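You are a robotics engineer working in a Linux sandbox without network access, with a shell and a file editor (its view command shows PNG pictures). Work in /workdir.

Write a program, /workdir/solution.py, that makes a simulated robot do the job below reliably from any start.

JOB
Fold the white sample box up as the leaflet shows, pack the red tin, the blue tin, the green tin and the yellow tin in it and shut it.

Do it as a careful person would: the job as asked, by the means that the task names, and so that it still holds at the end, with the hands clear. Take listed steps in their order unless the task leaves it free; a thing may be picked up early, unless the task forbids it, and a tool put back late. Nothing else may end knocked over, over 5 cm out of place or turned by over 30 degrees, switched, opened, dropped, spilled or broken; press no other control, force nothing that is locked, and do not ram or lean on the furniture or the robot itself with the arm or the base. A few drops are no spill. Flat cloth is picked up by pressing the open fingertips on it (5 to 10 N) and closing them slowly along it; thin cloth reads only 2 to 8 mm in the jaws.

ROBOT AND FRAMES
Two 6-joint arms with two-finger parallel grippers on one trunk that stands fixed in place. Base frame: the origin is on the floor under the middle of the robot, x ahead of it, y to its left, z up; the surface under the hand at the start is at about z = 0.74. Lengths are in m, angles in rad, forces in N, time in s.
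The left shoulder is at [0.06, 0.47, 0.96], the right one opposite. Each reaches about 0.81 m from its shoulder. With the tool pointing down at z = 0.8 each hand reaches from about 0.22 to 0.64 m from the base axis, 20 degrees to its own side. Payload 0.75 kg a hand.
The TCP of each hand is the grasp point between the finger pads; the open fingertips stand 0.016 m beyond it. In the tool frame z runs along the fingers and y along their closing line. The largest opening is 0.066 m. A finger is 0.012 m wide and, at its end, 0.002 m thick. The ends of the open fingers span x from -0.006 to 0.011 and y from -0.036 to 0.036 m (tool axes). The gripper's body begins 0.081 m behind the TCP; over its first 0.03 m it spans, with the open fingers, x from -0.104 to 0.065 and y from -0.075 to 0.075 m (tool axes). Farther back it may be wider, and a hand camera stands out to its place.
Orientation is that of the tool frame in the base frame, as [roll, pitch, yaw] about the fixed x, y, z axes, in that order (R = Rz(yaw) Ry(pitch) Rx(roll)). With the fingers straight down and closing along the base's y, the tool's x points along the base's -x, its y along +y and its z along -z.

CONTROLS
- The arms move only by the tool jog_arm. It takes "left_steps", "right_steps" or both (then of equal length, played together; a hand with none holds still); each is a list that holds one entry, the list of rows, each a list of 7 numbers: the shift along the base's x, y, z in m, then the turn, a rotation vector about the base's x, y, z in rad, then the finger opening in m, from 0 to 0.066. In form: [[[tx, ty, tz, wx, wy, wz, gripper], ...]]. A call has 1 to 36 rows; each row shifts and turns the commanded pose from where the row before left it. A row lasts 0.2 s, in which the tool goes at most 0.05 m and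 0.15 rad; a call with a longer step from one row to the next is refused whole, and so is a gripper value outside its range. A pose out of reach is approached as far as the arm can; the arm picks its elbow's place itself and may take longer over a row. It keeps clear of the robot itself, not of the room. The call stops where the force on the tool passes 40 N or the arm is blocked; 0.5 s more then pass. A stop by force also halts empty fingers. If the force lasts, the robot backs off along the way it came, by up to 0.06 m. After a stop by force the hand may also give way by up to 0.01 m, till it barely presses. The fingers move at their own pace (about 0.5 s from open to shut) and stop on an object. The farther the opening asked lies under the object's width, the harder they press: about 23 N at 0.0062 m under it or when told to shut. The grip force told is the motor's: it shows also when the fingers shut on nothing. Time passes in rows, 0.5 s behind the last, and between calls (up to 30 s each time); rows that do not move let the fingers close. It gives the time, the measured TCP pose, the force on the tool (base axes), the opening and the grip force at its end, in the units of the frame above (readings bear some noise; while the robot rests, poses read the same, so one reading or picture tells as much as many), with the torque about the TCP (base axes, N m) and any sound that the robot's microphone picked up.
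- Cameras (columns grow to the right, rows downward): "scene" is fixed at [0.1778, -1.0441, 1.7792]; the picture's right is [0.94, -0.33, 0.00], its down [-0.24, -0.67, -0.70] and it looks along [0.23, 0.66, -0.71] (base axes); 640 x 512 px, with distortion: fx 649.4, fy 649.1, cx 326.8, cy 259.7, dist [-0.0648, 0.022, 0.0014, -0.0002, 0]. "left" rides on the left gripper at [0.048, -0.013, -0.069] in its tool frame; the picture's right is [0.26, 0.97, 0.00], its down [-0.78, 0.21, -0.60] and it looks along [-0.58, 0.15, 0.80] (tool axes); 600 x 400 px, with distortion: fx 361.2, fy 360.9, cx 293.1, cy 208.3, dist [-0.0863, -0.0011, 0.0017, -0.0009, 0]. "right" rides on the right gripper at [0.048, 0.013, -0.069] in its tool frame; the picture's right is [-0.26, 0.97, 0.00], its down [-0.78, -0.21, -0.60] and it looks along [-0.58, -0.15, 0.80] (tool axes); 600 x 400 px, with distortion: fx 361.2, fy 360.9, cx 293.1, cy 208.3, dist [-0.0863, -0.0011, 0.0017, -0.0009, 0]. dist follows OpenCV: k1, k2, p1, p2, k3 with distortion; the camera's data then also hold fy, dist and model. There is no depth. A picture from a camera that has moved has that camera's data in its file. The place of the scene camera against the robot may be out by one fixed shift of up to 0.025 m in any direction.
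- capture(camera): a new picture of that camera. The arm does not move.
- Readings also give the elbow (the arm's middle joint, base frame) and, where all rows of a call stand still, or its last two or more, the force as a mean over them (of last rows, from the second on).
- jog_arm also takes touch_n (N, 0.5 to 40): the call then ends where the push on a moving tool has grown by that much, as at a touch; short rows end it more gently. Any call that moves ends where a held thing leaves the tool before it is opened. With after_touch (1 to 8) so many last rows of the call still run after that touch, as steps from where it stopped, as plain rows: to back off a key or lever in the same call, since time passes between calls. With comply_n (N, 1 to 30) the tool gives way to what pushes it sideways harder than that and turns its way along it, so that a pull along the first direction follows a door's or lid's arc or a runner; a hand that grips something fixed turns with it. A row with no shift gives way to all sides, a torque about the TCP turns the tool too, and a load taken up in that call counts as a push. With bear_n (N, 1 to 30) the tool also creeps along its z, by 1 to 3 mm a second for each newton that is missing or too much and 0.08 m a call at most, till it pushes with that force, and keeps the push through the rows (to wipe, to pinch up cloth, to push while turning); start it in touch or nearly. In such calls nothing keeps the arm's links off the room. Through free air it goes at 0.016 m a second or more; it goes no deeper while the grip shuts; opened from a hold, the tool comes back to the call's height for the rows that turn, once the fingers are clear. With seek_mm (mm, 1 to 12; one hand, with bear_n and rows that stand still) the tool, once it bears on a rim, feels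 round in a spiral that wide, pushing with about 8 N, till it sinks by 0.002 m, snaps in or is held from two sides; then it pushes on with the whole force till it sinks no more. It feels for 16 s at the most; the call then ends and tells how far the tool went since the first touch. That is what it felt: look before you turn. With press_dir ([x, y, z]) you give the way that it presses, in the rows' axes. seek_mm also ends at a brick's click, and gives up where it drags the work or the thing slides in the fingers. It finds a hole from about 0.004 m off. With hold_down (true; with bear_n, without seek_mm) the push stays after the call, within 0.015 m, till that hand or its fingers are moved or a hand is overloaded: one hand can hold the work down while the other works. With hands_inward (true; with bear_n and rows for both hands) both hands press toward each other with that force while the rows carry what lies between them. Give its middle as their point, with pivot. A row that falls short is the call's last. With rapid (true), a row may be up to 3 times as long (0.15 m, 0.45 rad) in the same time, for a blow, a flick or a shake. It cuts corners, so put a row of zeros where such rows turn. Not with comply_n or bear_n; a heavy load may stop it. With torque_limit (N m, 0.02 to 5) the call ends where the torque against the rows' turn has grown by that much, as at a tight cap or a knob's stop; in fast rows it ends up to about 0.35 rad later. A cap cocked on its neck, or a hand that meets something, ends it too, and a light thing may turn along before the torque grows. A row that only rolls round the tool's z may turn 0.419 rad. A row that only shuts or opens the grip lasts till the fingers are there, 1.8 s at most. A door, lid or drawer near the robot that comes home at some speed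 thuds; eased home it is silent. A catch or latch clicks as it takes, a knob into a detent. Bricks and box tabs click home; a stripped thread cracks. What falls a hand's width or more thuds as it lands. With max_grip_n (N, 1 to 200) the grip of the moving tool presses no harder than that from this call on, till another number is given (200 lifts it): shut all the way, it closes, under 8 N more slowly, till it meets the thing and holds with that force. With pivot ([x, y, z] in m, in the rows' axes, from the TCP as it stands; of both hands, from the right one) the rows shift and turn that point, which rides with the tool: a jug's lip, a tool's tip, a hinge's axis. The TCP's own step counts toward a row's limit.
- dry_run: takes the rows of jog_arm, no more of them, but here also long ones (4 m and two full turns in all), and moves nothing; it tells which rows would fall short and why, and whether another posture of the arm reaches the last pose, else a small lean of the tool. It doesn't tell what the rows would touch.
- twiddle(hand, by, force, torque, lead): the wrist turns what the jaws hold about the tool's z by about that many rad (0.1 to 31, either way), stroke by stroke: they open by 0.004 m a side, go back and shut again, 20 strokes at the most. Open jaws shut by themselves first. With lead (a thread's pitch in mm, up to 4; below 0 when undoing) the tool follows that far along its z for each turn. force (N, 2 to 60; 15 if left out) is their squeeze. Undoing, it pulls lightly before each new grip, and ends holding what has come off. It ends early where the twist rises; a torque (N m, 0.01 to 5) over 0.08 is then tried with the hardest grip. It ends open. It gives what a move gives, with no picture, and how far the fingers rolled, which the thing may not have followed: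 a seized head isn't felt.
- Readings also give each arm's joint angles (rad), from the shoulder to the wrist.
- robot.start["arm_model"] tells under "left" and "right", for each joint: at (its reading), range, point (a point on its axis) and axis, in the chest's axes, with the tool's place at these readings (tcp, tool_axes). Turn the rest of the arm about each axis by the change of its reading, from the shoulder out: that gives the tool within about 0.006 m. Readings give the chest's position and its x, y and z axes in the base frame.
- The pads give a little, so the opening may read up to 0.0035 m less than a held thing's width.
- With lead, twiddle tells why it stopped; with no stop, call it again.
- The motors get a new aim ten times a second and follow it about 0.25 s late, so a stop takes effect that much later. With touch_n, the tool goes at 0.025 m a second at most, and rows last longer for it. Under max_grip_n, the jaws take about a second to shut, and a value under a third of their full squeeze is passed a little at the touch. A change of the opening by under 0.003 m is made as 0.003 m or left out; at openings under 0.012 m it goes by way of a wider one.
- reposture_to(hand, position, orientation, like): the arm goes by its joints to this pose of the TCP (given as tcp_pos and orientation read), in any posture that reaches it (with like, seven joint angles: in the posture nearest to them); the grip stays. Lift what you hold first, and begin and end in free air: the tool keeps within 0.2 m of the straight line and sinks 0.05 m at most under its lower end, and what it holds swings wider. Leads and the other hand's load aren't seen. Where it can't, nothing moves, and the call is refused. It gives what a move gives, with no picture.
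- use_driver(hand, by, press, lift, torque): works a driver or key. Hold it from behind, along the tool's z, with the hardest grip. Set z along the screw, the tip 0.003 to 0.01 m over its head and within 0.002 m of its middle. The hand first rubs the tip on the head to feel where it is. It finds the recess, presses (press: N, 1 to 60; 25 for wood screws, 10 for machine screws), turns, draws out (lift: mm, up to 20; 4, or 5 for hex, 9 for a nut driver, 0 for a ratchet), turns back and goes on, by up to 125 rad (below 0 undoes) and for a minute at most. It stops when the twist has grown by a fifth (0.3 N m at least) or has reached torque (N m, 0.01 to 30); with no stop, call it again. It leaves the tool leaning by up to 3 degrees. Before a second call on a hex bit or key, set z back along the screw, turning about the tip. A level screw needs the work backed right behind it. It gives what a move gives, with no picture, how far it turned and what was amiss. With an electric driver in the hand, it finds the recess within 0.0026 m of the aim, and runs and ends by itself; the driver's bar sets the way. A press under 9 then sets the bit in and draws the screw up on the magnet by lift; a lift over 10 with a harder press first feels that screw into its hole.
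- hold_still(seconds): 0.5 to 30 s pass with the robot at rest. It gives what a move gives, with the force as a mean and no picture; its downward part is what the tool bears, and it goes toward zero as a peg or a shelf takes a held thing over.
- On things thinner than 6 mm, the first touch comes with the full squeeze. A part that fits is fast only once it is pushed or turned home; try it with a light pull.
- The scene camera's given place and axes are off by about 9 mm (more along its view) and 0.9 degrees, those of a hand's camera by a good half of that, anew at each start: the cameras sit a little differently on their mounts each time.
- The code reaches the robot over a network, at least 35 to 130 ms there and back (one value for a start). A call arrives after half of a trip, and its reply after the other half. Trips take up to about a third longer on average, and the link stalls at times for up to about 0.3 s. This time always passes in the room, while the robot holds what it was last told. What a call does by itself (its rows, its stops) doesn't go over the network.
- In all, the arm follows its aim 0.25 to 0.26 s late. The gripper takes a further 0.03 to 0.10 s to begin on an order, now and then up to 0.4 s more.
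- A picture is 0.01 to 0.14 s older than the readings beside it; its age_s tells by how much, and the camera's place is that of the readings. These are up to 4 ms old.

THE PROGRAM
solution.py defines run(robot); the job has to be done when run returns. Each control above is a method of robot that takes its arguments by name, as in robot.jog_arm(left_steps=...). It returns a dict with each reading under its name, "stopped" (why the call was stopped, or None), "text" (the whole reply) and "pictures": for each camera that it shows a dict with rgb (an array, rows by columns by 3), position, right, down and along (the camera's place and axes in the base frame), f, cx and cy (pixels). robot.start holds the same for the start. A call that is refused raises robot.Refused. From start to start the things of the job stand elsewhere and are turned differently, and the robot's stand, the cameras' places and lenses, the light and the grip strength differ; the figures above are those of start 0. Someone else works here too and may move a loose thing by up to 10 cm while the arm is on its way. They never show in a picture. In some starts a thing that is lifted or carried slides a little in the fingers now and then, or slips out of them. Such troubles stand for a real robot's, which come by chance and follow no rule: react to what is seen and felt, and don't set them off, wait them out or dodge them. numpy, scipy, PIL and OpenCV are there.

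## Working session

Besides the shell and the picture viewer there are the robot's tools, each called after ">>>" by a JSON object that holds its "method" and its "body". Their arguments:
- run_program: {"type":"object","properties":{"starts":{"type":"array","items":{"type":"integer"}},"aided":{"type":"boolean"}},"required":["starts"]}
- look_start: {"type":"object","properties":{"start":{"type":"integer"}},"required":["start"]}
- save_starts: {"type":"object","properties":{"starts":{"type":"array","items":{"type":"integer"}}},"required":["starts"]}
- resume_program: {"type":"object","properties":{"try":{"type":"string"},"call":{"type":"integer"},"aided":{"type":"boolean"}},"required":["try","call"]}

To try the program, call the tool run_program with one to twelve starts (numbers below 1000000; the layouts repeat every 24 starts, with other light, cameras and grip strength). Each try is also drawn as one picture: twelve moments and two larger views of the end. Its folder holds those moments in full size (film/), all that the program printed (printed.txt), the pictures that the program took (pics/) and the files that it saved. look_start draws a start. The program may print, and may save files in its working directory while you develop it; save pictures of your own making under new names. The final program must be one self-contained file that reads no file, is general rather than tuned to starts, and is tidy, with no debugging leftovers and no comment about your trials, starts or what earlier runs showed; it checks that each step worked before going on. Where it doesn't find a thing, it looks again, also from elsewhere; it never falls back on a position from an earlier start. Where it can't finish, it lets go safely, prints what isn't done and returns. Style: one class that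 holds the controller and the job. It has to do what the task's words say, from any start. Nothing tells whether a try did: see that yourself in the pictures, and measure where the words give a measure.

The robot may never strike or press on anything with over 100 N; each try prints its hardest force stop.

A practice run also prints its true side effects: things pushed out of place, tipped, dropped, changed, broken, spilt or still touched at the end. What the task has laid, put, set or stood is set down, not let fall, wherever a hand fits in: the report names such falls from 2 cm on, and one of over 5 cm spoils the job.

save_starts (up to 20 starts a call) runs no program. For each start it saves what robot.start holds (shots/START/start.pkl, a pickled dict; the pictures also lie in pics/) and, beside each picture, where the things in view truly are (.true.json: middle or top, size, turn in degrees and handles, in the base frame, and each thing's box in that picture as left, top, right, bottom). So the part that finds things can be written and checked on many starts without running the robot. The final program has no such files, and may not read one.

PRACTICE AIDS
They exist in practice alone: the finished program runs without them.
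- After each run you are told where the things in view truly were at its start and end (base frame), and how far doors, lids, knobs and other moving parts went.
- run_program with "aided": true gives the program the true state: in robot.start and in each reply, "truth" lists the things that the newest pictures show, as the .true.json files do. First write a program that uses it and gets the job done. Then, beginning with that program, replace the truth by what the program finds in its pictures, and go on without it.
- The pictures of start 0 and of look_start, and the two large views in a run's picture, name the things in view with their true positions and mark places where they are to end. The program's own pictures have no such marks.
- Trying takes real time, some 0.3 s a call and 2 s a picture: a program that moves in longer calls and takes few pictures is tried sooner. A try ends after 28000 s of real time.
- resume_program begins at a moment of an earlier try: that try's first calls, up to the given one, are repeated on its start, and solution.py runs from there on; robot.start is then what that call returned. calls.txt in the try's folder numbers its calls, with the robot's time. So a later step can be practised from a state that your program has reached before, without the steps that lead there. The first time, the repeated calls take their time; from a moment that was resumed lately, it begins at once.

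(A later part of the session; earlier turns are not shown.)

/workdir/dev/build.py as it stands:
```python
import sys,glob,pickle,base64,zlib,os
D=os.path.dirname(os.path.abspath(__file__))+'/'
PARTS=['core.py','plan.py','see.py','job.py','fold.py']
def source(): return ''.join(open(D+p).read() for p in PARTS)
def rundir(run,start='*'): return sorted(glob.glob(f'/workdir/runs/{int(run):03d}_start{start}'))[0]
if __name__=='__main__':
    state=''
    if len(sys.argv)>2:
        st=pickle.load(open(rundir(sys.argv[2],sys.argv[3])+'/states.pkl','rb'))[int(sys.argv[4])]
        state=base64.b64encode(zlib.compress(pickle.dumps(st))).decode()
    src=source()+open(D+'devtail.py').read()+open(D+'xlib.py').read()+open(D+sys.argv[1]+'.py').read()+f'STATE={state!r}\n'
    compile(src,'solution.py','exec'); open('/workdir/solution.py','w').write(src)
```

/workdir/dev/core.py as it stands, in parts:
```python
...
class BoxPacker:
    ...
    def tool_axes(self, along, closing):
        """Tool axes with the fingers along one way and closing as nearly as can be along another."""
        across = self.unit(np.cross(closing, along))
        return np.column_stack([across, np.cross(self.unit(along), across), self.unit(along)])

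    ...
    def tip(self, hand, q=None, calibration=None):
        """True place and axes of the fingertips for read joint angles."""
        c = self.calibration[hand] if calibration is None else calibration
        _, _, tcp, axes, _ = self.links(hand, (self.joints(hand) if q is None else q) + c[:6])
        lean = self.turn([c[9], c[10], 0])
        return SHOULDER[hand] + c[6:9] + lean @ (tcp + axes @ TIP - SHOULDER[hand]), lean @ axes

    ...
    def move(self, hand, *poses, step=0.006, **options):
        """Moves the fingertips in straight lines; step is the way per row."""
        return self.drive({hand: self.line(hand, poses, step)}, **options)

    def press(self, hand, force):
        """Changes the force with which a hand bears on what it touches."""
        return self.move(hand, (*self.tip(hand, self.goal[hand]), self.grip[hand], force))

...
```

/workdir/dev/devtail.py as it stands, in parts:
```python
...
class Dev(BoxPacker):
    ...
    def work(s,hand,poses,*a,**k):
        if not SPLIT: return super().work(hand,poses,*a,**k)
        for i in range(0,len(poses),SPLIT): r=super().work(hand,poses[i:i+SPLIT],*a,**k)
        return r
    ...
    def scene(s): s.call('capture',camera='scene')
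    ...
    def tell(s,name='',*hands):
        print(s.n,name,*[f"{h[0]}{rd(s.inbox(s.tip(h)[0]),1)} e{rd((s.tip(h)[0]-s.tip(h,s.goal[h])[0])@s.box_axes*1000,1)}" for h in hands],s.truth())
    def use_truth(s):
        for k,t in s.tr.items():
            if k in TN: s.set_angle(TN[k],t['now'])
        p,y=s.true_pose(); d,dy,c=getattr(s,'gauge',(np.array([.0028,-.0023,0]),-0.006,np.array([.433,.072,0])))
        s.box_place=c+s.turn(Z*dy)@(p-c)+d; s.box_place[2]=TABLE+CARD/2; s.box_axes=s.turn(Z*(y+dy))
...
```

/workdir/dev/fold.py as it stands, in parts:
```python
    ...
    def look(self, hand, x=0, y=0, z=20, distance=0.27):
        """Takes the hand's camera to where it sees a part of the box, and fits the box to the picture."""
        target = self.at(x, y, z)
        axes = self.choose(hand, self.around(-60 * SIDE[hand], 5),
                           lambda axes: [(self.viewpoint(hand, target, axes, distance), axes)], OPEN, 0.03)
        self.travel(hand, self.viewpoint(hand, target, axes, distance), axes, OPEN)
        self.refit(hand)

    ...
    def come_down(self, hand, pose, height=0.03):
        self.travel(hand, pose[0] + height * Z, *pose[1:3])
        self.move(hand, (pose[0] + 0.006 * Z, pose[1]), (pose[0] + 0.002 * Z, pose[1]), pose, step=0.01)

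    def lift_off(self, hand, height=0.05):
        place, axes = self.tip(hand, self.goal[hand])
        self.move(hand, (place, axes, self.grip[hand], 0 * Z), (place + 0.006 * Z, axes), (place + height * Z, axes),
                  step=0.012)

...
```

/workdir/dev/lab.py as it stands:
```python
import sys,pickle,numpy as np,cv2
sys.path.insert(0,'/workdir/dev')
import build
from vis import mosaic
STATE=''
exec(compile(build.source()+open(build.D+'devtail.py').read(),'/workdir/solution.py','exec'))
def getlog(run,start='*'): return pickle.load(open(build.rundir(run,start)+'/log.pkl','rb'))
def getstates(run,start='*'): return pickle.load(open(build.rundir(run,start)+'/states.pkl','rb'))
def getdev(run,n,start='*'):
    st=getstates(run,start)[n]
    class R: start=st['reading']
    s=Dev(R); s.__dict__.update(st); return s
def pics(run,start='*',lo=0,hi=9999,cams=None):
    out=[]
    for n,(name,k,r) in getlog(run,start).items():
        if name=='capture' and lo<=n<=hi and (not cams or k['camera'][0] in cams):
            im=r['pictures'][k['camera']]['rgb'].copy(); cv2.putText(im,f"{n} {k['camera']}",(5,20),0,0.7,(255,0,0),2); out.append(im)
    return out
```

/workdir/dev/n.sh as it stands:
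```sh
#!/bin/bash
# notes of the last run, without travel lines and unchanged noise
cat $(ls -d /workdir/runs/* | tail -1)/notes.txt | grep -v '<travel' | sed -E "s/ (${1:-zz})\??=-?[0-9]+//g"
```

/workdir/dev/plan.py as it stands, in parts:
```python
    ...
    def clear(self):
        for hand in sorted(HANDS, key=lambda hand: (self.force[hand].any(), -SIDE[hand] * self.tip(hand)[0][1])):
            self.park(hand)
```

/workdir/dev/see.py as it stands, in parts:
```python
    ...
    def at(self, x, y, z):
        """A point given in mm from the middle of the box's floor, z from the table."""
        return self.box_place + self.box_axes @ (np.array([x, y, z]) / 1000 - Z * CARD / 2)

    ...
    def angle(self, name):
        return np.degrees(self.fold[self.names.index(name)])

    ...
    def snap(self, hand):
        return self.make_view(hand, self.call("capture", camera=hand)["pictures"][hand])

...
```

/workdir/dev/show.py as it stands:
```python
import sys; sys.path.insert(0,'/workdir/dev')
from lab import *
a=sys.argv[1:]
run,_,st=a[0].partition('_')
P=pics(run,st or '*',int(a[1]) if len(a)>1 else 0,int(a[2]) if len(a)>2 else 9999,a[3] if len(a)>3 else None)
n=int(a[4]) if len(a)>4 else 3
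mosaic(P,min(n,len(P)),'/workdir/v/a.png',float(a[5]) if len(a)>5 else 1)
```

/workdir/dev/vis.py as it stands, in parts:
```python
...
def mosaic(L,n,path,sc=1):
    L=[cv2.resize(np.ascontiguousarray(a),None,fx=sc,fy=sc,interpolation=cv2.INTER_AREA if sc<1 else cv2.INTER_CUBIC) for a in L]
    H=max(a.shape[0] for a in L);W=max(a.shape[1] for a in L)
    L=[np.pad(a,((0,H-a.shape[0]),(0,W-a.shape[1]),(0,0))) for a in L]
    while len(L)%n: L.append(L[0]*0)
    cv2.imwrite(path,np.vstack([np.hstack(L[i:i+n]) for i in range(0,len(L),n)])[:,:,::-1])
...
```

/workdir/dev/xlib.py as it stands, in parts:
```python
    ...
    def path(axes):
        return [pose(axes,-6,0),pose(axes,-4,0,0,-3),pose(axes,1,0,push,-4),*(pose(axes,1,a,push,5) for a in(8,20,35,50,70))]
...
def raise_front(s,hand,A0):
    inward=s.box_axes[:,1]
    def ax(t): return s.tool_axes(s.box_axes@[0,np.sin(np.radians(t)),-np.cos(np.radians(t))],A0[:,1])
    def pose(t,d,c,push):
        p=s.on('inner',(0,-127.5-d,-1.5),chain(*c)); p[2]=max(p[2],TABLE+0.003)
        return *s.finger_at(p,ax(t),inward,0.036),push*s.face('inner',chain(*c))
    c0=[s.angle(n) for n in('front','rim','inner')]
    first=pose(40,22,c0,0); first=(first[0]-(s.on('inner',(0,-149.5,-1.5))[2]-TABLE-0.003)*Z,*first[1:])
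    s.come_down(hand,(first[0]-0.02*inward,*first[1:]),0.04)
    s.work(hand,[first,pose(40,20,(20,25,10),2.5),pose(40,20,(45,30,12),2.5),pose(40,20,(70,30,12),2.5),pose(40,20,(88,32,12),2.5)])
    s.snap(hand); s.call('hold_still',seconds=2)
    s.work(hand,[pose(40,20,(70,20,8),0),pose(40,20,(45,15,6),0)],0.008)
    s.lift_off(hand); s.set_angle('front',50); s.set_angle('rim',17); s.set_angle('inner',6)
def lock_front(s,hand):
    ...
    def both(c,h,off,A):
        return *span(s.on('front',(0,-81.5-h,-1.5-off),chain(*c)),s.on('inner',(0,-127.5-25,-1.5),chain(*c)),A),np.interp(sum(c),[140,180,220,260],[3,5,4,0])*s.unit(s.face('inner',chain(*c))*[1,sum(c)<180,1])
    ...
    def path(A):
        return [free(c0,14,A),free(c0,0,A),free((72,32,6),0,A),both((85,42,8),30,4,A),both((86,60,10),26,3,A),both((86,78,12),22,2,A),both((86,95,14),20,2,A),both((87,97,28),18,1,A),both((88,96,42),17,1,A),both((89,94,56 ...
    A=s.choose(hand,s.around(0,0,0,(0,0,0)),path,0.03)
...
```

View /workdir/v/a.png

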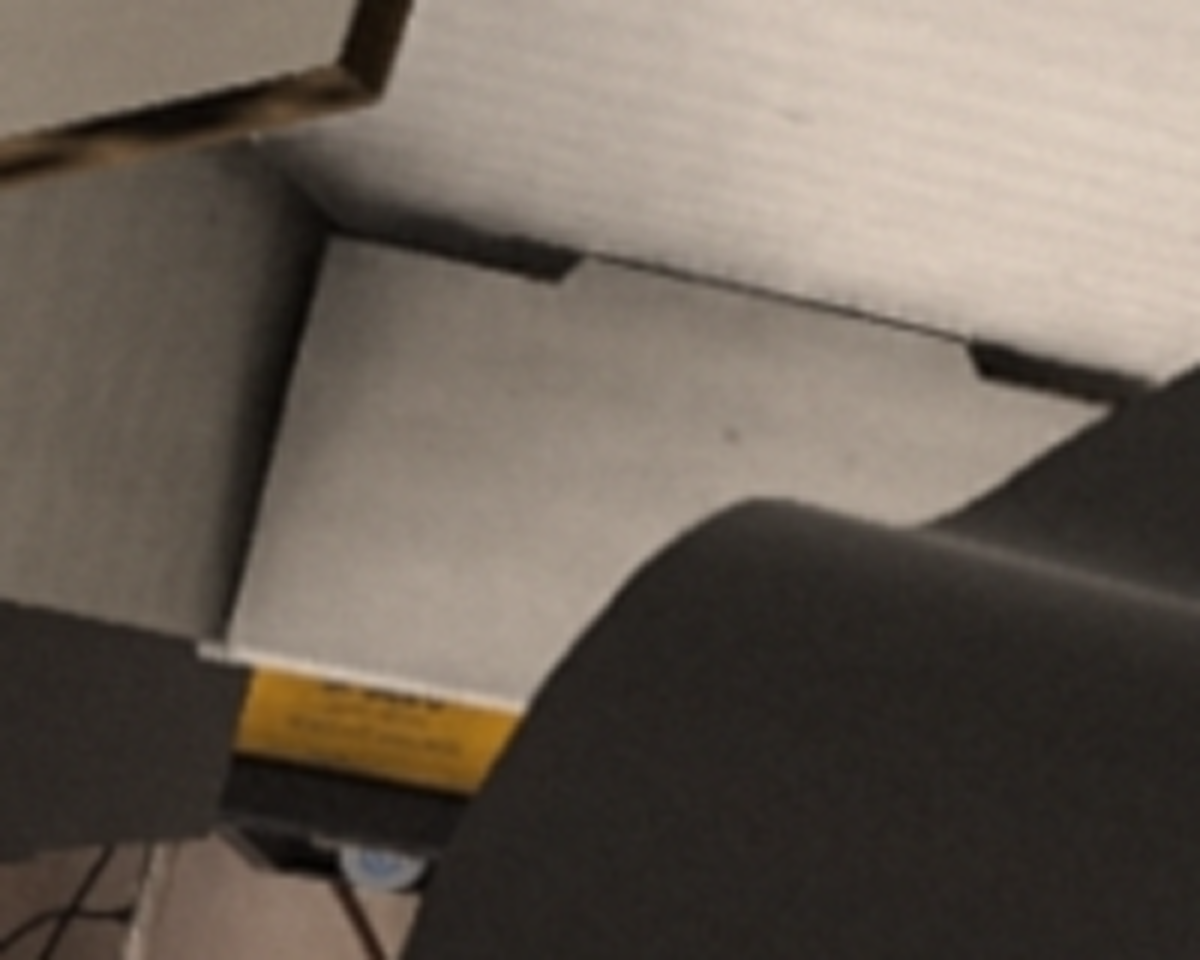

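```bash
cd /workdir && python3 - <<'E'
p='dev/xlib.py'; s=open(p).read()
s=s.replace(",both((89,94,56),16,0,A),both((90,92,70),15,0,A),both((90,90,80),14,0,A),both((90,90,88),14,0,A)]",",up(15,26,-4,A),up(5.5,26,-3,A),up(5.5,26,0,A),up(6,21,1,A),up(7,17,2,A),up(7,13,2,A),up(7,10,0,A)]")
s=s.replace("    c0=[s.angle(n) for n in('front','rim','inner')]\n    def path(A):\n        return [free","""    def up(z,g,f,A):
        return s.at(0,-83.5+g/2,z),s.tool_axes(-ez-0.04*ey,A[:,1]),g/1000,f*Z
    c0=[s.angle(n) for n in('front','rim','inner')]\n    def path(A):\n        return [free""")
open(p,'w').write(s)
E
python3 dev/build.py x9 31 7 219 && python3 dev/fake.py | tail -3
```

```text
236  box [404, 2, 741] y0 t0 sL?=87 feL?=83 beL?=83 front?=45 rim?=25 inner?=2 sR?=88 beR?=84 feR?=84
237  box [404, 2, 741] y0 t0 sL?=87 feL?=83 beL?=83 front?=45 rim?=25 inner?=2 sR?=88 beR?=84 feR?=84
```

>>> {"method": "resume_program", "body": {"try": "031_start7", "call": 219, "aided": true}}

```text
start 7: the program ran to its end; ended at 619 s after 23 calls; force stops 0; side effects: sample box is still touched; picture: runs/034_start7/film.png
truly, at the start (base frame, m): white sample box middle [0.433, 0.072, 0.741], turned 1.0 degrees; red tin middle [0.402, -0.24, 0.754], turned -100.0 degrees; white sample box inside top [0.433, 0.074, 0.743], turned 1.0 degrees; blue tin middle [0.479, -0.237, 0.754], turned -91.0 degrees; green tin middle [0.557, -0.234, 0.754], turned -82.0 degrees; yellow tin middle [0.635, -0.231, 0.754], turned -73.0 degrees; white sample box left side middle [0.321, 0.07, 0.741], turned to 0.0 degrees (shut 90.0, open 0.0); tin carrier middle [0.518, -0.235, 0.743], turned -88.0 degrees; green cloth middle [0.51, -0.414, 0.758], its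 own corners [[0.488, -0.306, 0.741], [0.493, -0.423, 0.745], [0.501, -0.579, 0.741], [0.6, -0.346, 0.741]], 38% lying open; white sample box left front ear middle [0.324, -0.032, 0.741], turned to -0.0 degrees (shut 90.0, open 0.0); white sample box left back ear middle [0.32, 0.17, 0.741], turned to 0.0 degrees (shut 90.0, open 0.0); white sample box front wall middle [0.435, -0.029, 0.741], turned to -0.0 degrees (shut 90.0, open 0.0); white sample box wall top middle [0.436, -0.052, 0.741], turned to -0.0 degrees (shut 90.0, open 0.0); white sample box back wall middle [0.43, 0.174, 0.741], turned to -0.0 degrees (shut 90.0, open 0.0); white sample box inner wall middle [0.436, -0.074, 0.741], turned to -0.0 degrees (shut 90.0, open 0.0); white sample box right side middle [0.544, 0.075, 0.741], turned to 0.0 degrees (shut 90.0, open 0.0)
truly, at the end (base frame, m): white sample box middle [0.405, 0.002, 0.741], turned 0.0 degrees; red tin middle [0.402, -0.24, 0.754], turned -100.0 degrees; white sample box inside top [0.405, 0.004, 0.743], turned 0.0 degrees; blue tin middle [0.479, -0.237, 0.754], turned -91.0 degrees; green tin middle [0.557, -0.234, 0.754], turned -82.0 degrees; yellow tin middle [0.635, -0.231, 0.754], turned -73.0 degrees; white sample box back wall middle [0.404, 0.103, 0.741], turned to 0.0 degrees (shut 90.0, open 0.0); white sample box left back ear middle [0.335, 0.083, 0.761], turned to 83.0 degrees (shut 90.0, open 0.0); white sample box right back ear middle [0.474, 0.083, 0.761], turned to 83.8 degrees (shut 90.0, open 0.0); white sample box left side middle [0.313, 0.002, 0.761], turned to 90.1 degrees (shut 90.0, open 0.0); white sample box right side middle [0.496, 0.002, 0.761], turned to 90.1 degrees (shut 90.0, open 0.0);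 white sample box inner wall middle [0.405, -0.073, 0.764], turned to 107.3 degrees (shut 90.0, open 0.0); white sample box wall top middle [0.405, -0.077, 0.782], turned to 70.1 degrees (shut 90.0, open 0.0); white sample box front wall middle [0.405, -0.08, 0.761], turned to 89.6 degrees (shut 90.0, open 0.0); white sample box lid middle [0.404, 0.199, 0.741], turned to -0.0 degrees (shut 90.0, open 0.0); white sample box left front ear middle [0.337, -0.077, 0.761], turned to 89.5 degrees (shut 90.0, open 0.0)
truly, parts that move: white sample box left side turns from 90 (shut) to 0 (open) degrees: 0 at the start, 0 to 90.1 on the way, 90.1 at the end; white sample box left front ear turns from 90 (shut) to 0 (open) degrees: -0 at the start, -0 to 90.1 on the way, 89.5 at the end; white sample box left back ear turns from 90 (shut) to 0 (open) degrees: 0 at the start, 0 to 83 on the way, 83 at the end; white sample box front wall turns from 90 (shut) to 0 (open) degrees: -0 at the start, -0 to 90.7 on the way, 89.6 at the end; white sample box wall top turns from 90 (shut) to 0 (open) degrees: -0 at the start, -0 to 98 on the way, 70.1 at the end; white sample box back wall turns from 90 (shut) to 0 (open) degrees: -0 at the start, -0 to -0 on the way, 0 at the end; white sample box inner wall turns from 90 (shut) to 0 (open) degrees: -0 at the start, -0 to 108.9 on the way, 107.3 at the end; white sample box right side turns from 90 (shut) to 0 (open) degrees: 0 at the start, 0 to 90.1 on the way, 90.1 at the end
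225 STOP stopped in row 4 (right hand): the held thing left the tool; the commanded pose is now the measured one
240  box [404, 2, 741] y0 t0 sL=90 feL=90 beL=83 front=90 rim=70 inner=108 sR=90 beR=84 feR?=89
242  box [405, 2, 741] y0 t0 sL=90 feL=90 beL=83 front=90 rim=70 inner=107 sR=90 beR=84 feR?=89
== end @242 t=619
```

```bash
cd /workdir && dev/n.sh 'beL|beR' | tail -25; python3 dev/show.py 34 0 999 lr 3 1
```

```text
221: r[0, -149, 42] e[0, -1, 1] g40 F12 box [404, 1, 741] y0 t0 sL=87 feL=83 front=45 rim=25 inner=2 sR=88 feR=84 <come_down
222: l[1, 48, 6] e[3, -4, 4] g0 F25 r[1, -101, 55] e[1, -2, -1] g40 F16 box [404, 1, 741] y0 t0 sL=87 feL=88 front=74 rim=29 inner=2 sR=88 feR=88 <work
223: l[1, 48, 6] e[3, -4, 4] g0 F21 r[0, -72, 42] e[0, 0, 1] g43 F5 box [404, 1, 741] y0 t0 sL=87 feL=90 front=91 rim=50 inner=8 sR=88 feR=90 <work
224: l[1, 48, 6] e[3, -4, 4] g0 F22 r[1, -69, 27] e[1, 1, -1] g38 F16 box [404, 1, 741] y0 t0 sL=90 feL=90 front=90 rim=94 inner=10 sR=90 feR=90 <work
225: l[1, 47, 6] e[3, -4, 4] g0 F5 r[1, -70, 22] e[1, 1, 2] g28 F1 box [404, 1, 741] y0 t0 sL=90 feL=89 front=88 rim=97 inner=34 sR=90 feR=89 <work
226: box [405, 2, 741] y0 t0 sL=90 feL=89 front=88 rim=97 inner=35 sR=90 feR=89 <take_over
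227: box [405, 2, 741] y0 t0 sL=90 feL=89 front=88 rim=97 inner=34 sR=90 feR=89 <take_over
228: l[1, 48, 6] e[3, -4, 4] g0 F19 r[1, -70, 23] e[1, 1, 2] g28 F7 box [405, 2, 741] y0 t0 sL=90 feL=89 front=88 rim=97 inner=34 sR=90 feR=89 <work
229: l[1, 48, 6] e[3, -4, 4] g0 F21 r[2, -69, 10] e[2, 1, 4] g26 F20 box [405, 2, 741] y0 t0 sL=90 feL=89 front=88 rim=98 inner=55 sR=90 feR=89 <work
230: l[1, 48, 6] e[3, -3, 4] g0 F21 r[2, -70, 9] e[2, 3, 3] g23 F27 box [405, 2, 741] y0 t0 sL=90 feL=89 front=88 rim=97 inner=60 sR=90 feR=89 <work
231: l[1, 48, 6] e[3, -4, 4] g0 F22 r[2, -71, 9] e[2, 6, 2] g21 F32 box [405, 2, 742] y0 t0 sL=90 feL=89 front=88 rim=91 inner=68 sR=90 feR=89 <work
232: l[1, 48, 6] e[3, -4, 4] g0 F21 r[2, -73, 9] e[2, 6, 2] g18 F20 box [404, 2, 742] y0 t0 sL=90 feL=89 front=88 rim=83 inner=81 sR=90 feR=89 <work
234: l[1, 48, 6] e[3, -4, 4] g0 F20 r[2, -77, 10] e[2, 1, 3] g8 F15 box [404, 2, 741] y0 t0 sL=90 feL=90 front=90 rim=71 inner=109 sR=90 feR?=89 <work
235: box [404, 2, 741] y0 t0 sL=90 feL=90 front=90 rim=71 inner=109 sR=90 feR?=89 <lock_front
238: l[1, 48, 6] e[3, -4, 4] g0 F22 r[1, -79, 10] e[1, 0, 3] g40 F13 box [404, 2, 741] y0 t0 sL=90 feL=90 front=90 rim=70 inner=108 sR=90 feR?=89 <work
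239: r[1, -80, 55] e[1, -1, -2] g40 F9 box [404, 2, 741] y0 t0 sL=90 feL=90 front=90 rim=70 inner=108 sR=90 feR?=89 <lift_off
```

View /workdir/v/a.png

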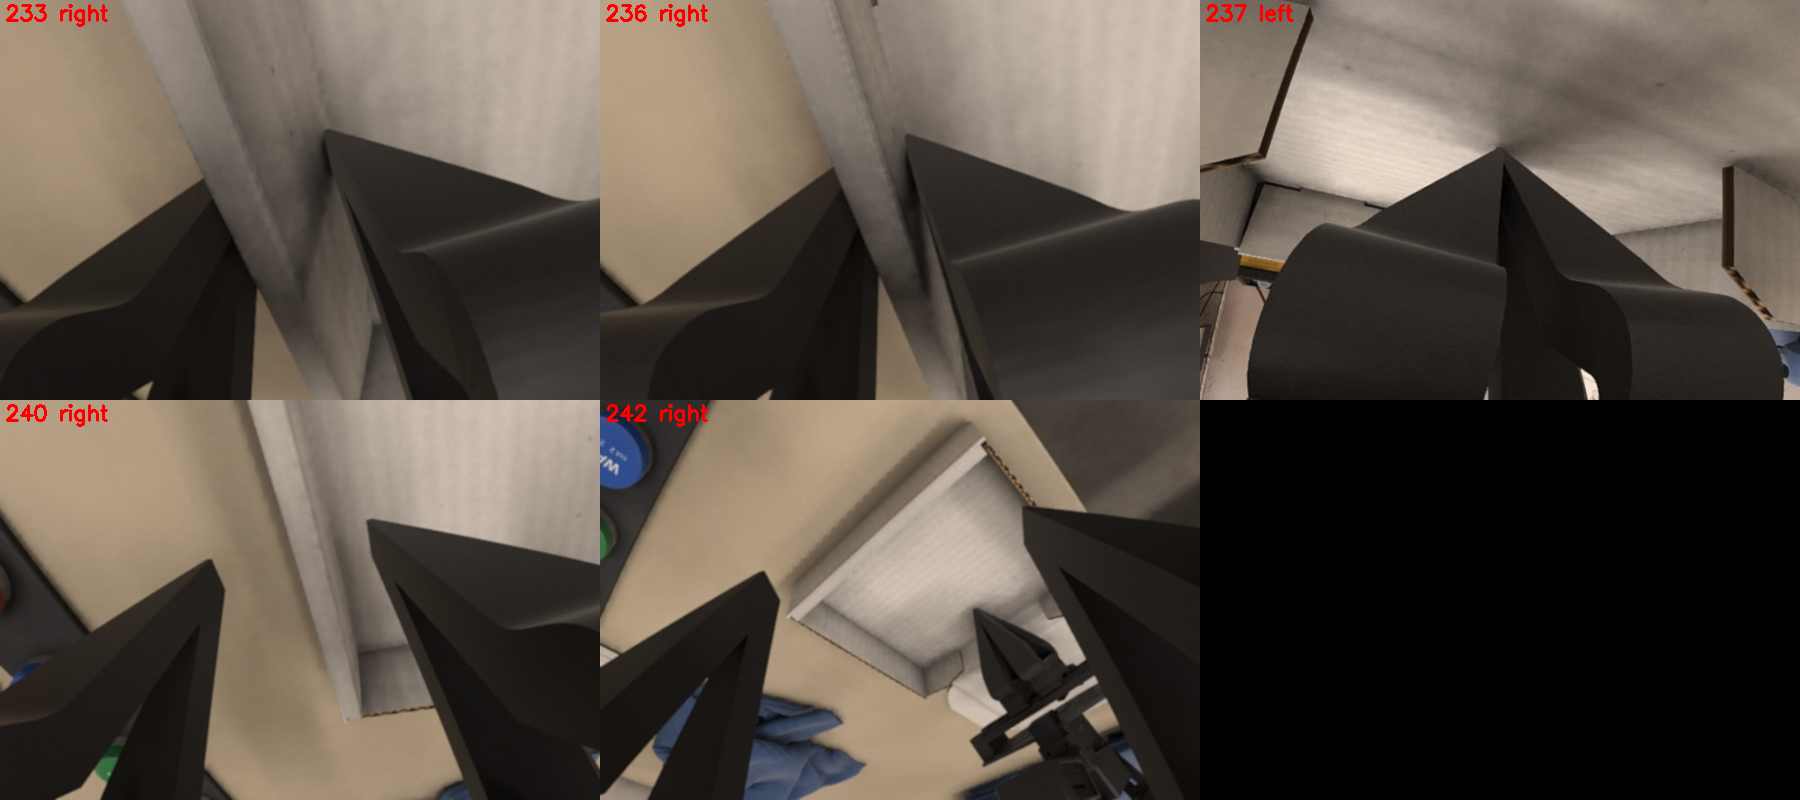

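```bash
cd /workdir
cat > dev/x9.py <<'E'
def exp(s):
    s.use_truth(); h='right'
    p,A=s.tip(h,s.goal[h])
    for f in (5,10,15):
        s.work(h,[(p,A,0,-f*Z)]); s.tell(f,h)
    s.snap('left')
    s.work(h,[(p,A,0,0*Z),(p,A,0.04),(p,A,0.04)]); s.lift_off(h); s.look('right',0,-60); s.tell(); s.clear(); s.scene(); s.tell()
E
python3 dev/build.py x9 34 7 235 && python3 dev/fake.py | tail -3
```

```text
238 15 r[-1.0, -78.7, 7.0] e[-0.0, -0.0, 0.0] box [404, 2, 741] y0 t0 sL?=90 feL?=90 beL?=83 front?=90 rim?=71 inner?=109 sR?=90 beR?=84 feR?=89
242  box [404, 2, 741] y0 t0 sL?=90 feL?=90 beL?=83 front?=90 rim?=71 inner?=109 sR?=90 beR?=84 feR?=89
246  box [404, 2, 741] y0 t0 sL?=90 feL?=90 beL?=83 front?=90 rim?=71 inner?=109 sR?=90 beR?=84 feR?=89
```

>>> {"method": "resume_program", "body": {"try": "034_start7", "call": 235, "aided": true}}

```text
start 7: the program ran to its end; ended at 632 s after 12 calls; force stops 0; side effects: none; picture: runs/035_start7/film.png
truly, at the start (base frame, m): white sample box middle [0.433, 0.072, 0.741], turned 1.0 degrees; red tin middle [0.402, -0.24, 0.754], turned -100.0 degrees; white sample box inside top [0.433, 0.074, 0.743], turned 1.0 degrees; blue tin middle [0.479, -0.237, 0.754], turned -91.0 degrees; green tin middle [0.557, -0.234, 0.754], turned -82.0 degrees; yellow tin middle [0.635, -0.231, 0.754], turned -73.0 degrees; white sample box left side middle [0.321, 0.07, 0.741], turned to 0.0 degrees (shut 90.0, open 0.0); tin carrier middle [0.518, -0.235, 0.743], turned -88.0 degrees; green cloth middle [0.51, -0.414, 0.758], its own corners [[0.488, -0.306, 0.741], [0.493, -0.423, 0.745], [0.501, -0.579, 0.741], [0.6, -0.346, 0.741]], 38% lying open; white sample box left front ear middle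 [0.324, -0.032, 0.741], turned to -0.0 degrees (shut 90.0, open 0.0); white sample box left back ear middle [0.32, 0.17, 0.741], turned to 0.0 degrees (shut 90.0, open 0.0); white sample box front wall middle [0.435, -0.029, 0.741], turned to -0.0 degrees (shut 90.0, open 0.0); white sample box wall top middle [0.436, -0.052, 0.741], turned to -0.0 degrees (shut 90.0, open 0.0); white sample box back wall middle [0.43, 0.174, 0.741], turned to -0.0 degrees (shut 90.0, open 0.0); white sample box inner wall middle [0.436, -0.074, 0.741], turned to -0.0 degrees (shut 90.0, open 0.0); white sample box right side middle [0.544, 0.075, 0.741], turned to 0.0 degrees (shut 90.0, open 0.0)
truly, at the end (base frame, m): white sample box middle [0.403, 0.003, 0.742], turned 0.0 degrees; red tin middle [0.402, -0.24, 0.754], turned -100.0 degrees; white sample box inside top [0.403, 0.005, 0.743], turned 0.0 degrees; blue tin middle [0.479, -0.237, 0.754], turned -91.0 degrees; green tin middle [0.557, -0.234, 0.754], turned -82.0 degrees; yellow tin middle [0.635, -0.231, 0.754], turned -73.0 degrees; white sample box lid flap middle [0.403, 0.292, 0.742], turned to 0.0 degrees (shut 90.0, open 0.0); green cloth middle [0.51, -0.414, 0.758], its own corners [[0.488, -0.306, 0.741], [0.493, -0.423, 0.745], [0.501, -0.579, 0.741], [0.6, -0.346, 0.741]], 38% lying open; white sample box left lid wing middle [0.301, 0.203, 0.742], turned to 0.0 degrees (shut 90.0, open 0.0); white sample box lid middle [0.403, 0.2, 0.741], turned to 0.0 degrees (shut 90.0, open 0.0); folded blue t-shirt middle [0.537, 0.522, 0.769], turned -89.0 degrees; tin carrier middle [0.518, -0.235, 0.743], turned -88.0 degrees; folded blue t-shirt middle [0.542, 0.527, 0.749], turned -91.0 degrees; white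 sample box wall top middle [0.403, -0.102, 0.776], turned to 55.4 degrees (shut 90.0, open 0.0); white sample box right lid wing middle [0.504, 0.203, 0.742], turned to 0.0 degrees (shut 90.0, open 0.0); white sample box inner wall middle [0.403, -0.082, 0.782], turned to 62.9 degrees (shut 90.0, open 0.0)
truly, parts that move: white sample box left side turns from 90 (shut) to 0 (open) degrees: 0 at the start, 0 to 90.1 on the way, 90.1 at the end; white sample box left front ear turns from 90 (shut) to 0 (open) degrees: -0 at the start, -0 to 90.1 on the way, 86.9 at the end; white sample box left back ear turns from 90 (shut) to 0 (open) degrees: 0 at the start, 0 to 83 on the way, 83 at the end; white sample box front wall turns from 90 (shut) to 0 (open) degrees: -0 at the start, -0 to 90.7 on the way, 51.7 at the end; white sample box wall top turns from 90 (shut) to 0 (open) degrees: -0 at the start, -0 to 98 on the way, 55.4 at the end; white sample box back wall turns from 90 (shut) to 0 (open) degrees: -0 at the start, -0 to -0 on the way, -0 at the end; white sample box inner wall turns from 90 (shut) to 0 (open) degrees: -0 at the start, -0 to 108.9 on the way, 62.9 at the end; white sample box right side turns from 90 (shut) to 0 (open) degrees: 0 at the start, 0 to 90.1 on the way, 90.1 at the end
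236 5 r[0.7, -77.6, 9.9] e[1.7, 1.1, 2.9] box [404, 2, 741] y0 t0 sL=90 feL=90 beL=83 front=90 rim=71 inner=109 sR=90 beR=84 feR=90
237 10 r[0.6, -77.6, 9.9] e[1.6, 1.1, 2.9] box [404, 2, 741] y0 t0 sL=90 feL=90 beL=83 front=90 rim=71 inner=109 sR=90 beR=84 feR=90
238 15 r[0.6, -77.6, 9.8] e[1.6, 1.1, 2.8] box [404, 2, 741] y0 t0 sL=90 feL=90 beL=83 front=90 rim=71 inner=109 sR=90 beR=84 feR=90
243  box [404, 2, 741] y0 t0 sL=90 feL=90 beL=83 front=90 rim=70 inner=108 sR=90 beR=84 feR?=90
247  box [403, 3, 742] y0 t0 sL?=90 feL?=87 beL?=83 front?=52 rim=55 inner=63 sR?=90 beR?=84 feR?=90
== end @247 t=632
```

```bash
cd /workdir && dev/n.sh 'beL|beR' | tail -25
```

```text
236: l[0, 48, 6] e[3, -4, 4] g0 F22 r[1, -78, 10] e[2, 1, 3] g8 F15 box [404, 2, 741] y0 t0 sL=90 feL=90 front=90 rim=71 inner=109 sR=90 feR=90 <work
237: l[0, 48, 6] e[3, -4, 4] g0 F21 r[1, -78, 10] e[2, 1, 3] g8 F4 box [404, 2, 741] y0 t0 sL=90 feL=90 front=90 rim=71 inner=109 sR=90 feR=90 <work
238: l[0, 48, 6] e[3, -4, 4] g0 F22 r[1, -78, 10] e[2, 1, 3] g8 F8 box [404, 2, 741] y0 t0 sL=90 feL=90 front=90 rim=71 inner=109 sR=90 feR=90 <work
240: l[0, 48, 6] e[3, -4, 4] g0 F22 r[0, -79, 10] e[1, 0, 3] g40 F5 box [404, 2, 741] y0 t0 sL=90 feL=90 front=90 rim=70 inner=108 sR=90 feR=90 <work
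241: r[-1, -80, 56] e[0, -1, -1] g40 F8 box [404, 2, 741] y0 t0 sL=90 feL=90 front=90 rim=70 inner=108 sR=90 feR=90 <lift_off
245: l[-4, 50, 71] e[-2, -1, -1] g0 F7 box [403, 3, 742] y0 t0 sL=90 feL=87 front=52 rim=55 inner=63 sR=90 feR?=90 <lift_off
```

```bash
cd /workdir && python3 - <<'E'
import sys; sys.path.insert(0,'/workdir/dev')
from lab import *
A=getlog(35); B=getlog(34)
def cut(L,n,c,x0,x1,y0,y1,k): return cv2.resize(L[n][2]['pictures'][c]['rgb'][y0:y1,x0:x1],None,fx=k,fy=k,interpolation=cv2.INTER_CUBIC)
mosaic([cut(A,239,'left',40,200,160,240,6),cut(B,236,'right',200,360,0,80,6),cut(B,240,'right',220,380,0,80,6),cut(B,242,'right',190,400,20,220,4)],2,'v/a.png')
E
ls start0 start0/pics pics | head -30
```

```text
pics:

start0:
pics

start0/pics:
000_left.json
000_left.png
000_right.json
000_right.png
000_scene.json
000_scene.png
```

View /workdir/v/a.png

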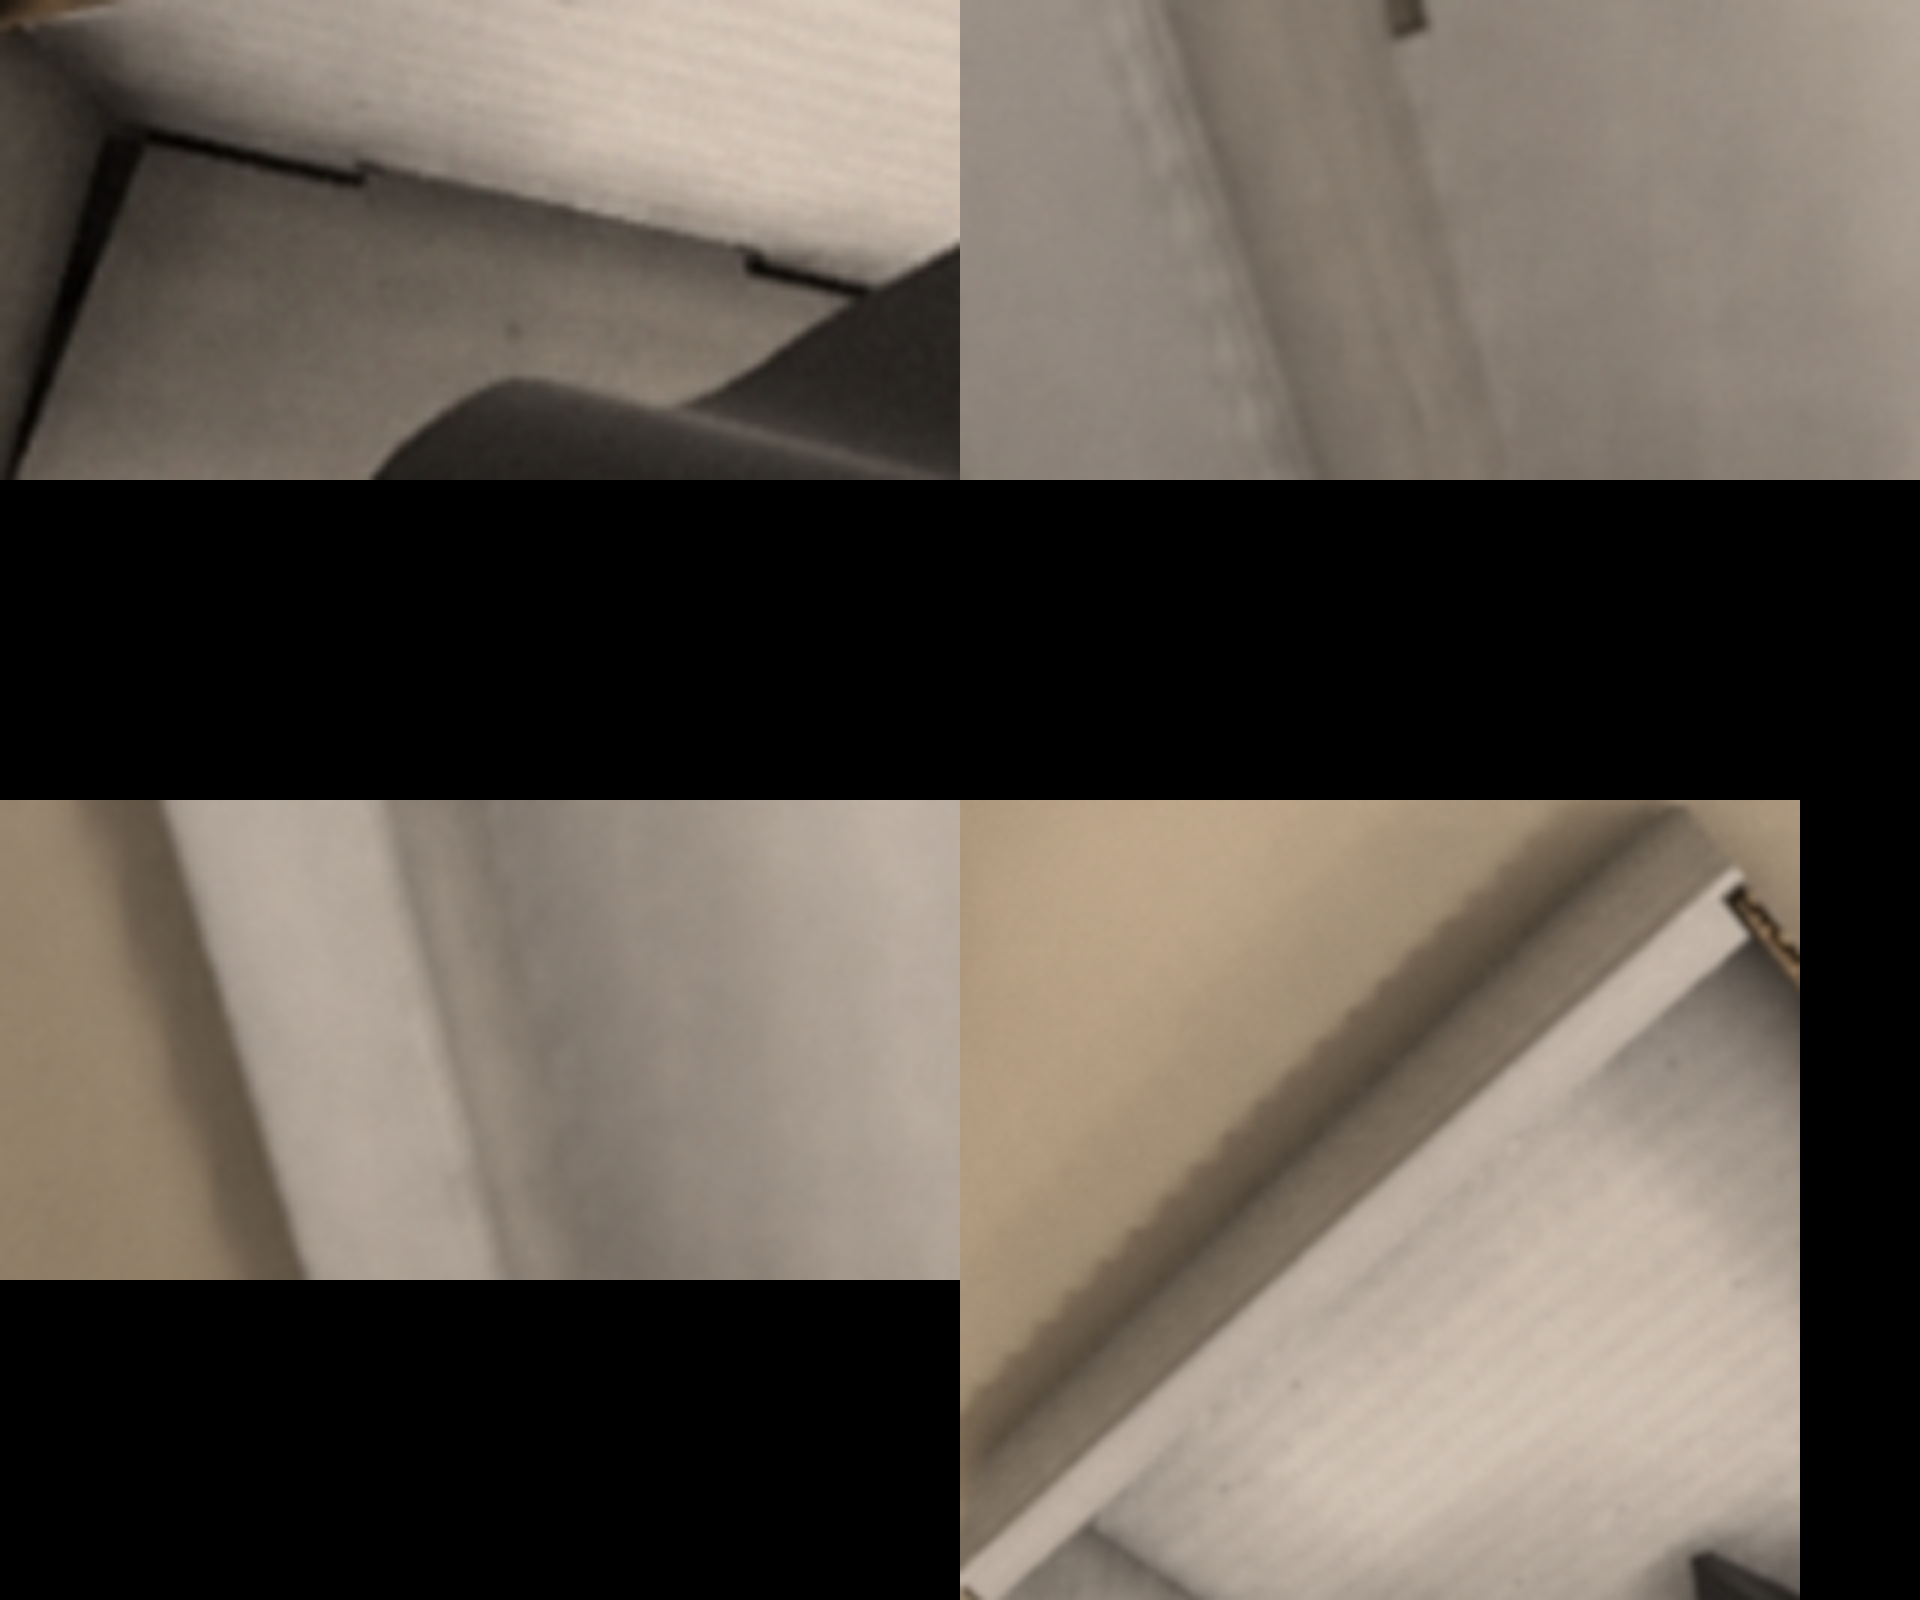

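```bash
cd /workdir && cat > dev/x9.py <<'E'
def exp(s):
    s.use_truth(); h='right'
    p,A=s.tip(h,s.goal[h])
    for f in (12,8,5,3):
        s.move(h,(p,A,0,-4*Z),rest=3,max_grip_n=f); s.tell(f,h); print(s.reading['right_gripper_force'],s.reading['right_grip_width'])
    s.snap('left')
    s.move(h,(p,A,0.04,0*Z),rest=2,max_grip_n=200); s.lift_off(h); s.look('right',0,-60); s.tell(); s.clear(); s.scene(); s.tell()
E
python3 dev/build.py x9 34 7 235
```

```text
(no output)
```

>>> {"method": "resume_program", "body": {"try": "034_start7", "call": 235, "aided": true}}

```text
start 7: the program ran to its end; ended at 634 s after 13 calls; force stops 0; side effects: none; picture: runs/036_start7/film.png
truly, at the start (base frame, m): white sample box middle [0.433, 0.072, 0.741], turned 1.0 degrees; red tin middle [0.402, -0.24, 0.754], turned -100.0 degrees; white sample box inside top [0.433, 0.074, 0.743], turned 1.0 degrees; blue tin middle [0.479, -0.237, 0.754], turned -91.0 degrees; green tin middle [0.557, -0.234, 0.754], turned -82.0 degrees; yellow tin middle [0.635, -0.231, 0.754], turned -73.0 degrees; white sample box left side middle [0.321, 0.07, 0.741], turned to 0.0 degrees (shut 90.0, open 0.0); tin carrier middle [0.518, -0.235, 0.743], turned -88.0 degrees; green cloth middle [0.51, -0.414, 0.758], its own corners [[0.488, -0.306, 0.741], [0.493, -0.423, 0.745], [0.501, -0.579, 0.741], [0.6, -0.346, 0.741]], 38% lying open; white sample box left front ear middle [0.324, -0.032, 0.741], turned to -0.0 degrees (shut 90.0, open 0.0); white sample box left back ear middle [0.32, 0.17, 0.741], turned to 0.0 degrees (shut 90.0, open 0.0); white sample box front wall middle [0.435, -0.029, 0.741], turned to -0.0 degrees (shut 90.0, open 0.0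); white sample box wall top middle [0.436, -0.052, 0.741], turned to -0.0 degrees (shut 90.0, open 0.0); white sample box back wall middle [0.43, 0.174, 0.741], turned to -0.0 degrees (shut 90.0, open 0.0); white sample box inner wall middle [0.436, -0.074, 0.741], turned to -0.0 degrees (shut 90.0, open 0.0); white sample box right side middle [0.544, 0.075, 0.741], turned to 0.0 degrees (shut 90.0, open 0.0)
truly, at the end (base frame, m): white sample box middle [0.403, 0.003, 0.741], turned 0.0 degrees; red tin middle [0.402, -0.24, 0.754], turned -100.0 degrees; white sample box inside top [0.403, 0.005, 0.743], turned 0.0 degrees; blue tin middle [0.479, -0.237, 0.754], turned -91.0 degrees; green tin middle [0.557, -0.234, 0.754], turned -82.0 degrees; yellow tin middle [0.635, -0.231, 0.754], turned -73.0 degrees; white sample box lid flap middle [0.403, 0.292, 0.742], turned to 0.0 degrees (shut 90.0, open 0.0); green cloth middle [0.51, -0.414, 0.758], its own corners [[0.488, -0.306, 0.741], [0.493, -0.423, 0.745], [0.501, -0.579, 0.741], [0.6, -0.346, 0.741]], 38% lying open; white sample box left lid wing middle [0.301, 0.203, 0.742], turned to 0.0 degrees (shut 90.0, open 0.0); white sample box lid middle [0.403, 0.2, 0.741], turned to -0.0 degrees (shut 90.0, open 0.0); folded blue t-shirt middle [0.537, 0.522, 0.769], turned -89.0 degrees; tin carrier middle [0.518, -0.235, 0.743], turned -88.0 degrees; folded blue t-shirt middle [0.542, 0.527, 0.749], turned -91.0 degrees; white sample box right lid wing middle [0.504, 0.203, 0.742], turned to 0.0 degrees (shut 90.0, open 0.0); white sample box wall top middle [0.403, -0.075, 0.781], turned to 77.1 degrees (shut 90.0, open 0.0); white sample box left back ear middle [0.333, 0.084, 0.761], turned to 83.0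 degrees (shut 90.0, open 0.0)
truly, parts that move: white sample box left side turns from 90 (shut) to 0 (open) degrees: 0 at the start, 0 to 90.1 on the way, 90.1 at the end; white sample box left front ear turns from 90 (shut) to 0 (open) degrees: -0 at the start, -0 to 89.6 on the way, 89.5 at the end; white sample box left back ear turns from 90 (shut) to 0 (open) degrees: 0 at the start, 0 to 83 on the way, 83 at the end; white sample box front wall turns from 90 (shut) to 0 (open) degrees: -0 at the start, -0 to 90.1 on the way, 89.4 at the end; white sample box wall top turns from 90 (shut) to 0 (open) degrees: -0 at the start, -0 to 77.1 on the way, 77.1 at the end; white sample box back wall turns from 90 (shut) to 0 (open) degrees: -0 at the start, -0 to -0 on the way, 0 at the end; white sample box inner wall turns from 90 (shut) to 0 (open) degrees: -0 at the start, -0 to 108.9 on the way, 101.6 at the end; white sample box right side turns from 90 (shut) to 0 (open) degrees: 0 at the start, 0 to 90.1 on the way, 90.1 at the end
236 12 r[0.6, -77.6, 9.9] e[1.7, 1.1, 2.9] box [404, 2, 741] y0 t0 sL=90 feL=90 beL=83 front=90 rim=72 inner=109 sR=90 beR=84 feR?=89
11.6 0.0088
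237 8 r[0.6, -77.7, 9.9] e[1.7, 1.0, 2.9] box [404, 2, 741] y0 t0 sL=90 feL=90 beL=83 front=90 rim=72 inner=108 sR=90 beR=84 feR?=89
8.7 0.009
238 5 r[0.5, -77.7, 9.9] e[1.6, 1.0, 2.9] box [404, 2, 741] y0 t0 sL=90 feL=90 beL=83 front=90 rim=72 inner=108 sR=90 beR=84 feR?=89
5.1 0.0091
239 3 r[0.5, -77.8, 9.8] e[1.6, 0.9, 2.8] box [404, 2, 741] y0 t0 sL=90 feL=90 beL=83 front=90 rim=72 inner=108 sR=90 beR=84 feR?=89
2.7 0.0094
244  box [404, 2, 741] y0 t0 sL=90 feL=90 beL=83 front=89 rim=77 inner=102 sR=90 beR=84 feR?=89
248  box [403, 3, 741] y0 t0 sL?=90 feL?=90 beL=83 front?=89 rim=77 inner?=102 sR?=90 beR?=84 feR?=89
== end @248 t=634
```

```bash
cd /workdir && cat > dev/x9.py <<'E'
def exp(s):
    s.use_truth(); h='right'
    p,A=s.tip(h,s.goal[h])
    s.move(h,(p,A,0,-4*Z),rest=2,max_grip_n=5); s.tell('light',h)
    for f in (8,14):
        s.move(h,(p-0.004*Z,A,0,-f*Z),rest=2); s.tell(f,h); print(s.reading['right_wrist_force'])
    s.snap('left')
    s.move(h,(p,A,0.04,0*Z),rest=2,max_grip_n=200); s.lift_off(h); s.tell()
    s.come_down(h,(s.at(0,-76.5,43),A,0),0.012); s.press(h,-12*Z); s.tell('pressed',h); print(s.reading['text'][-200:]); s.snap('left'); s.lift_off(h)
    s.look('right',0,-60); s.tell(); s.clear(); s.scene(); s.tell()
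E
python3 dev/build.py x9 34 7 235; python3 dev/fake.py | grep -e why -e Unf -e '!!' -e Error
```

```text
(no output)
```

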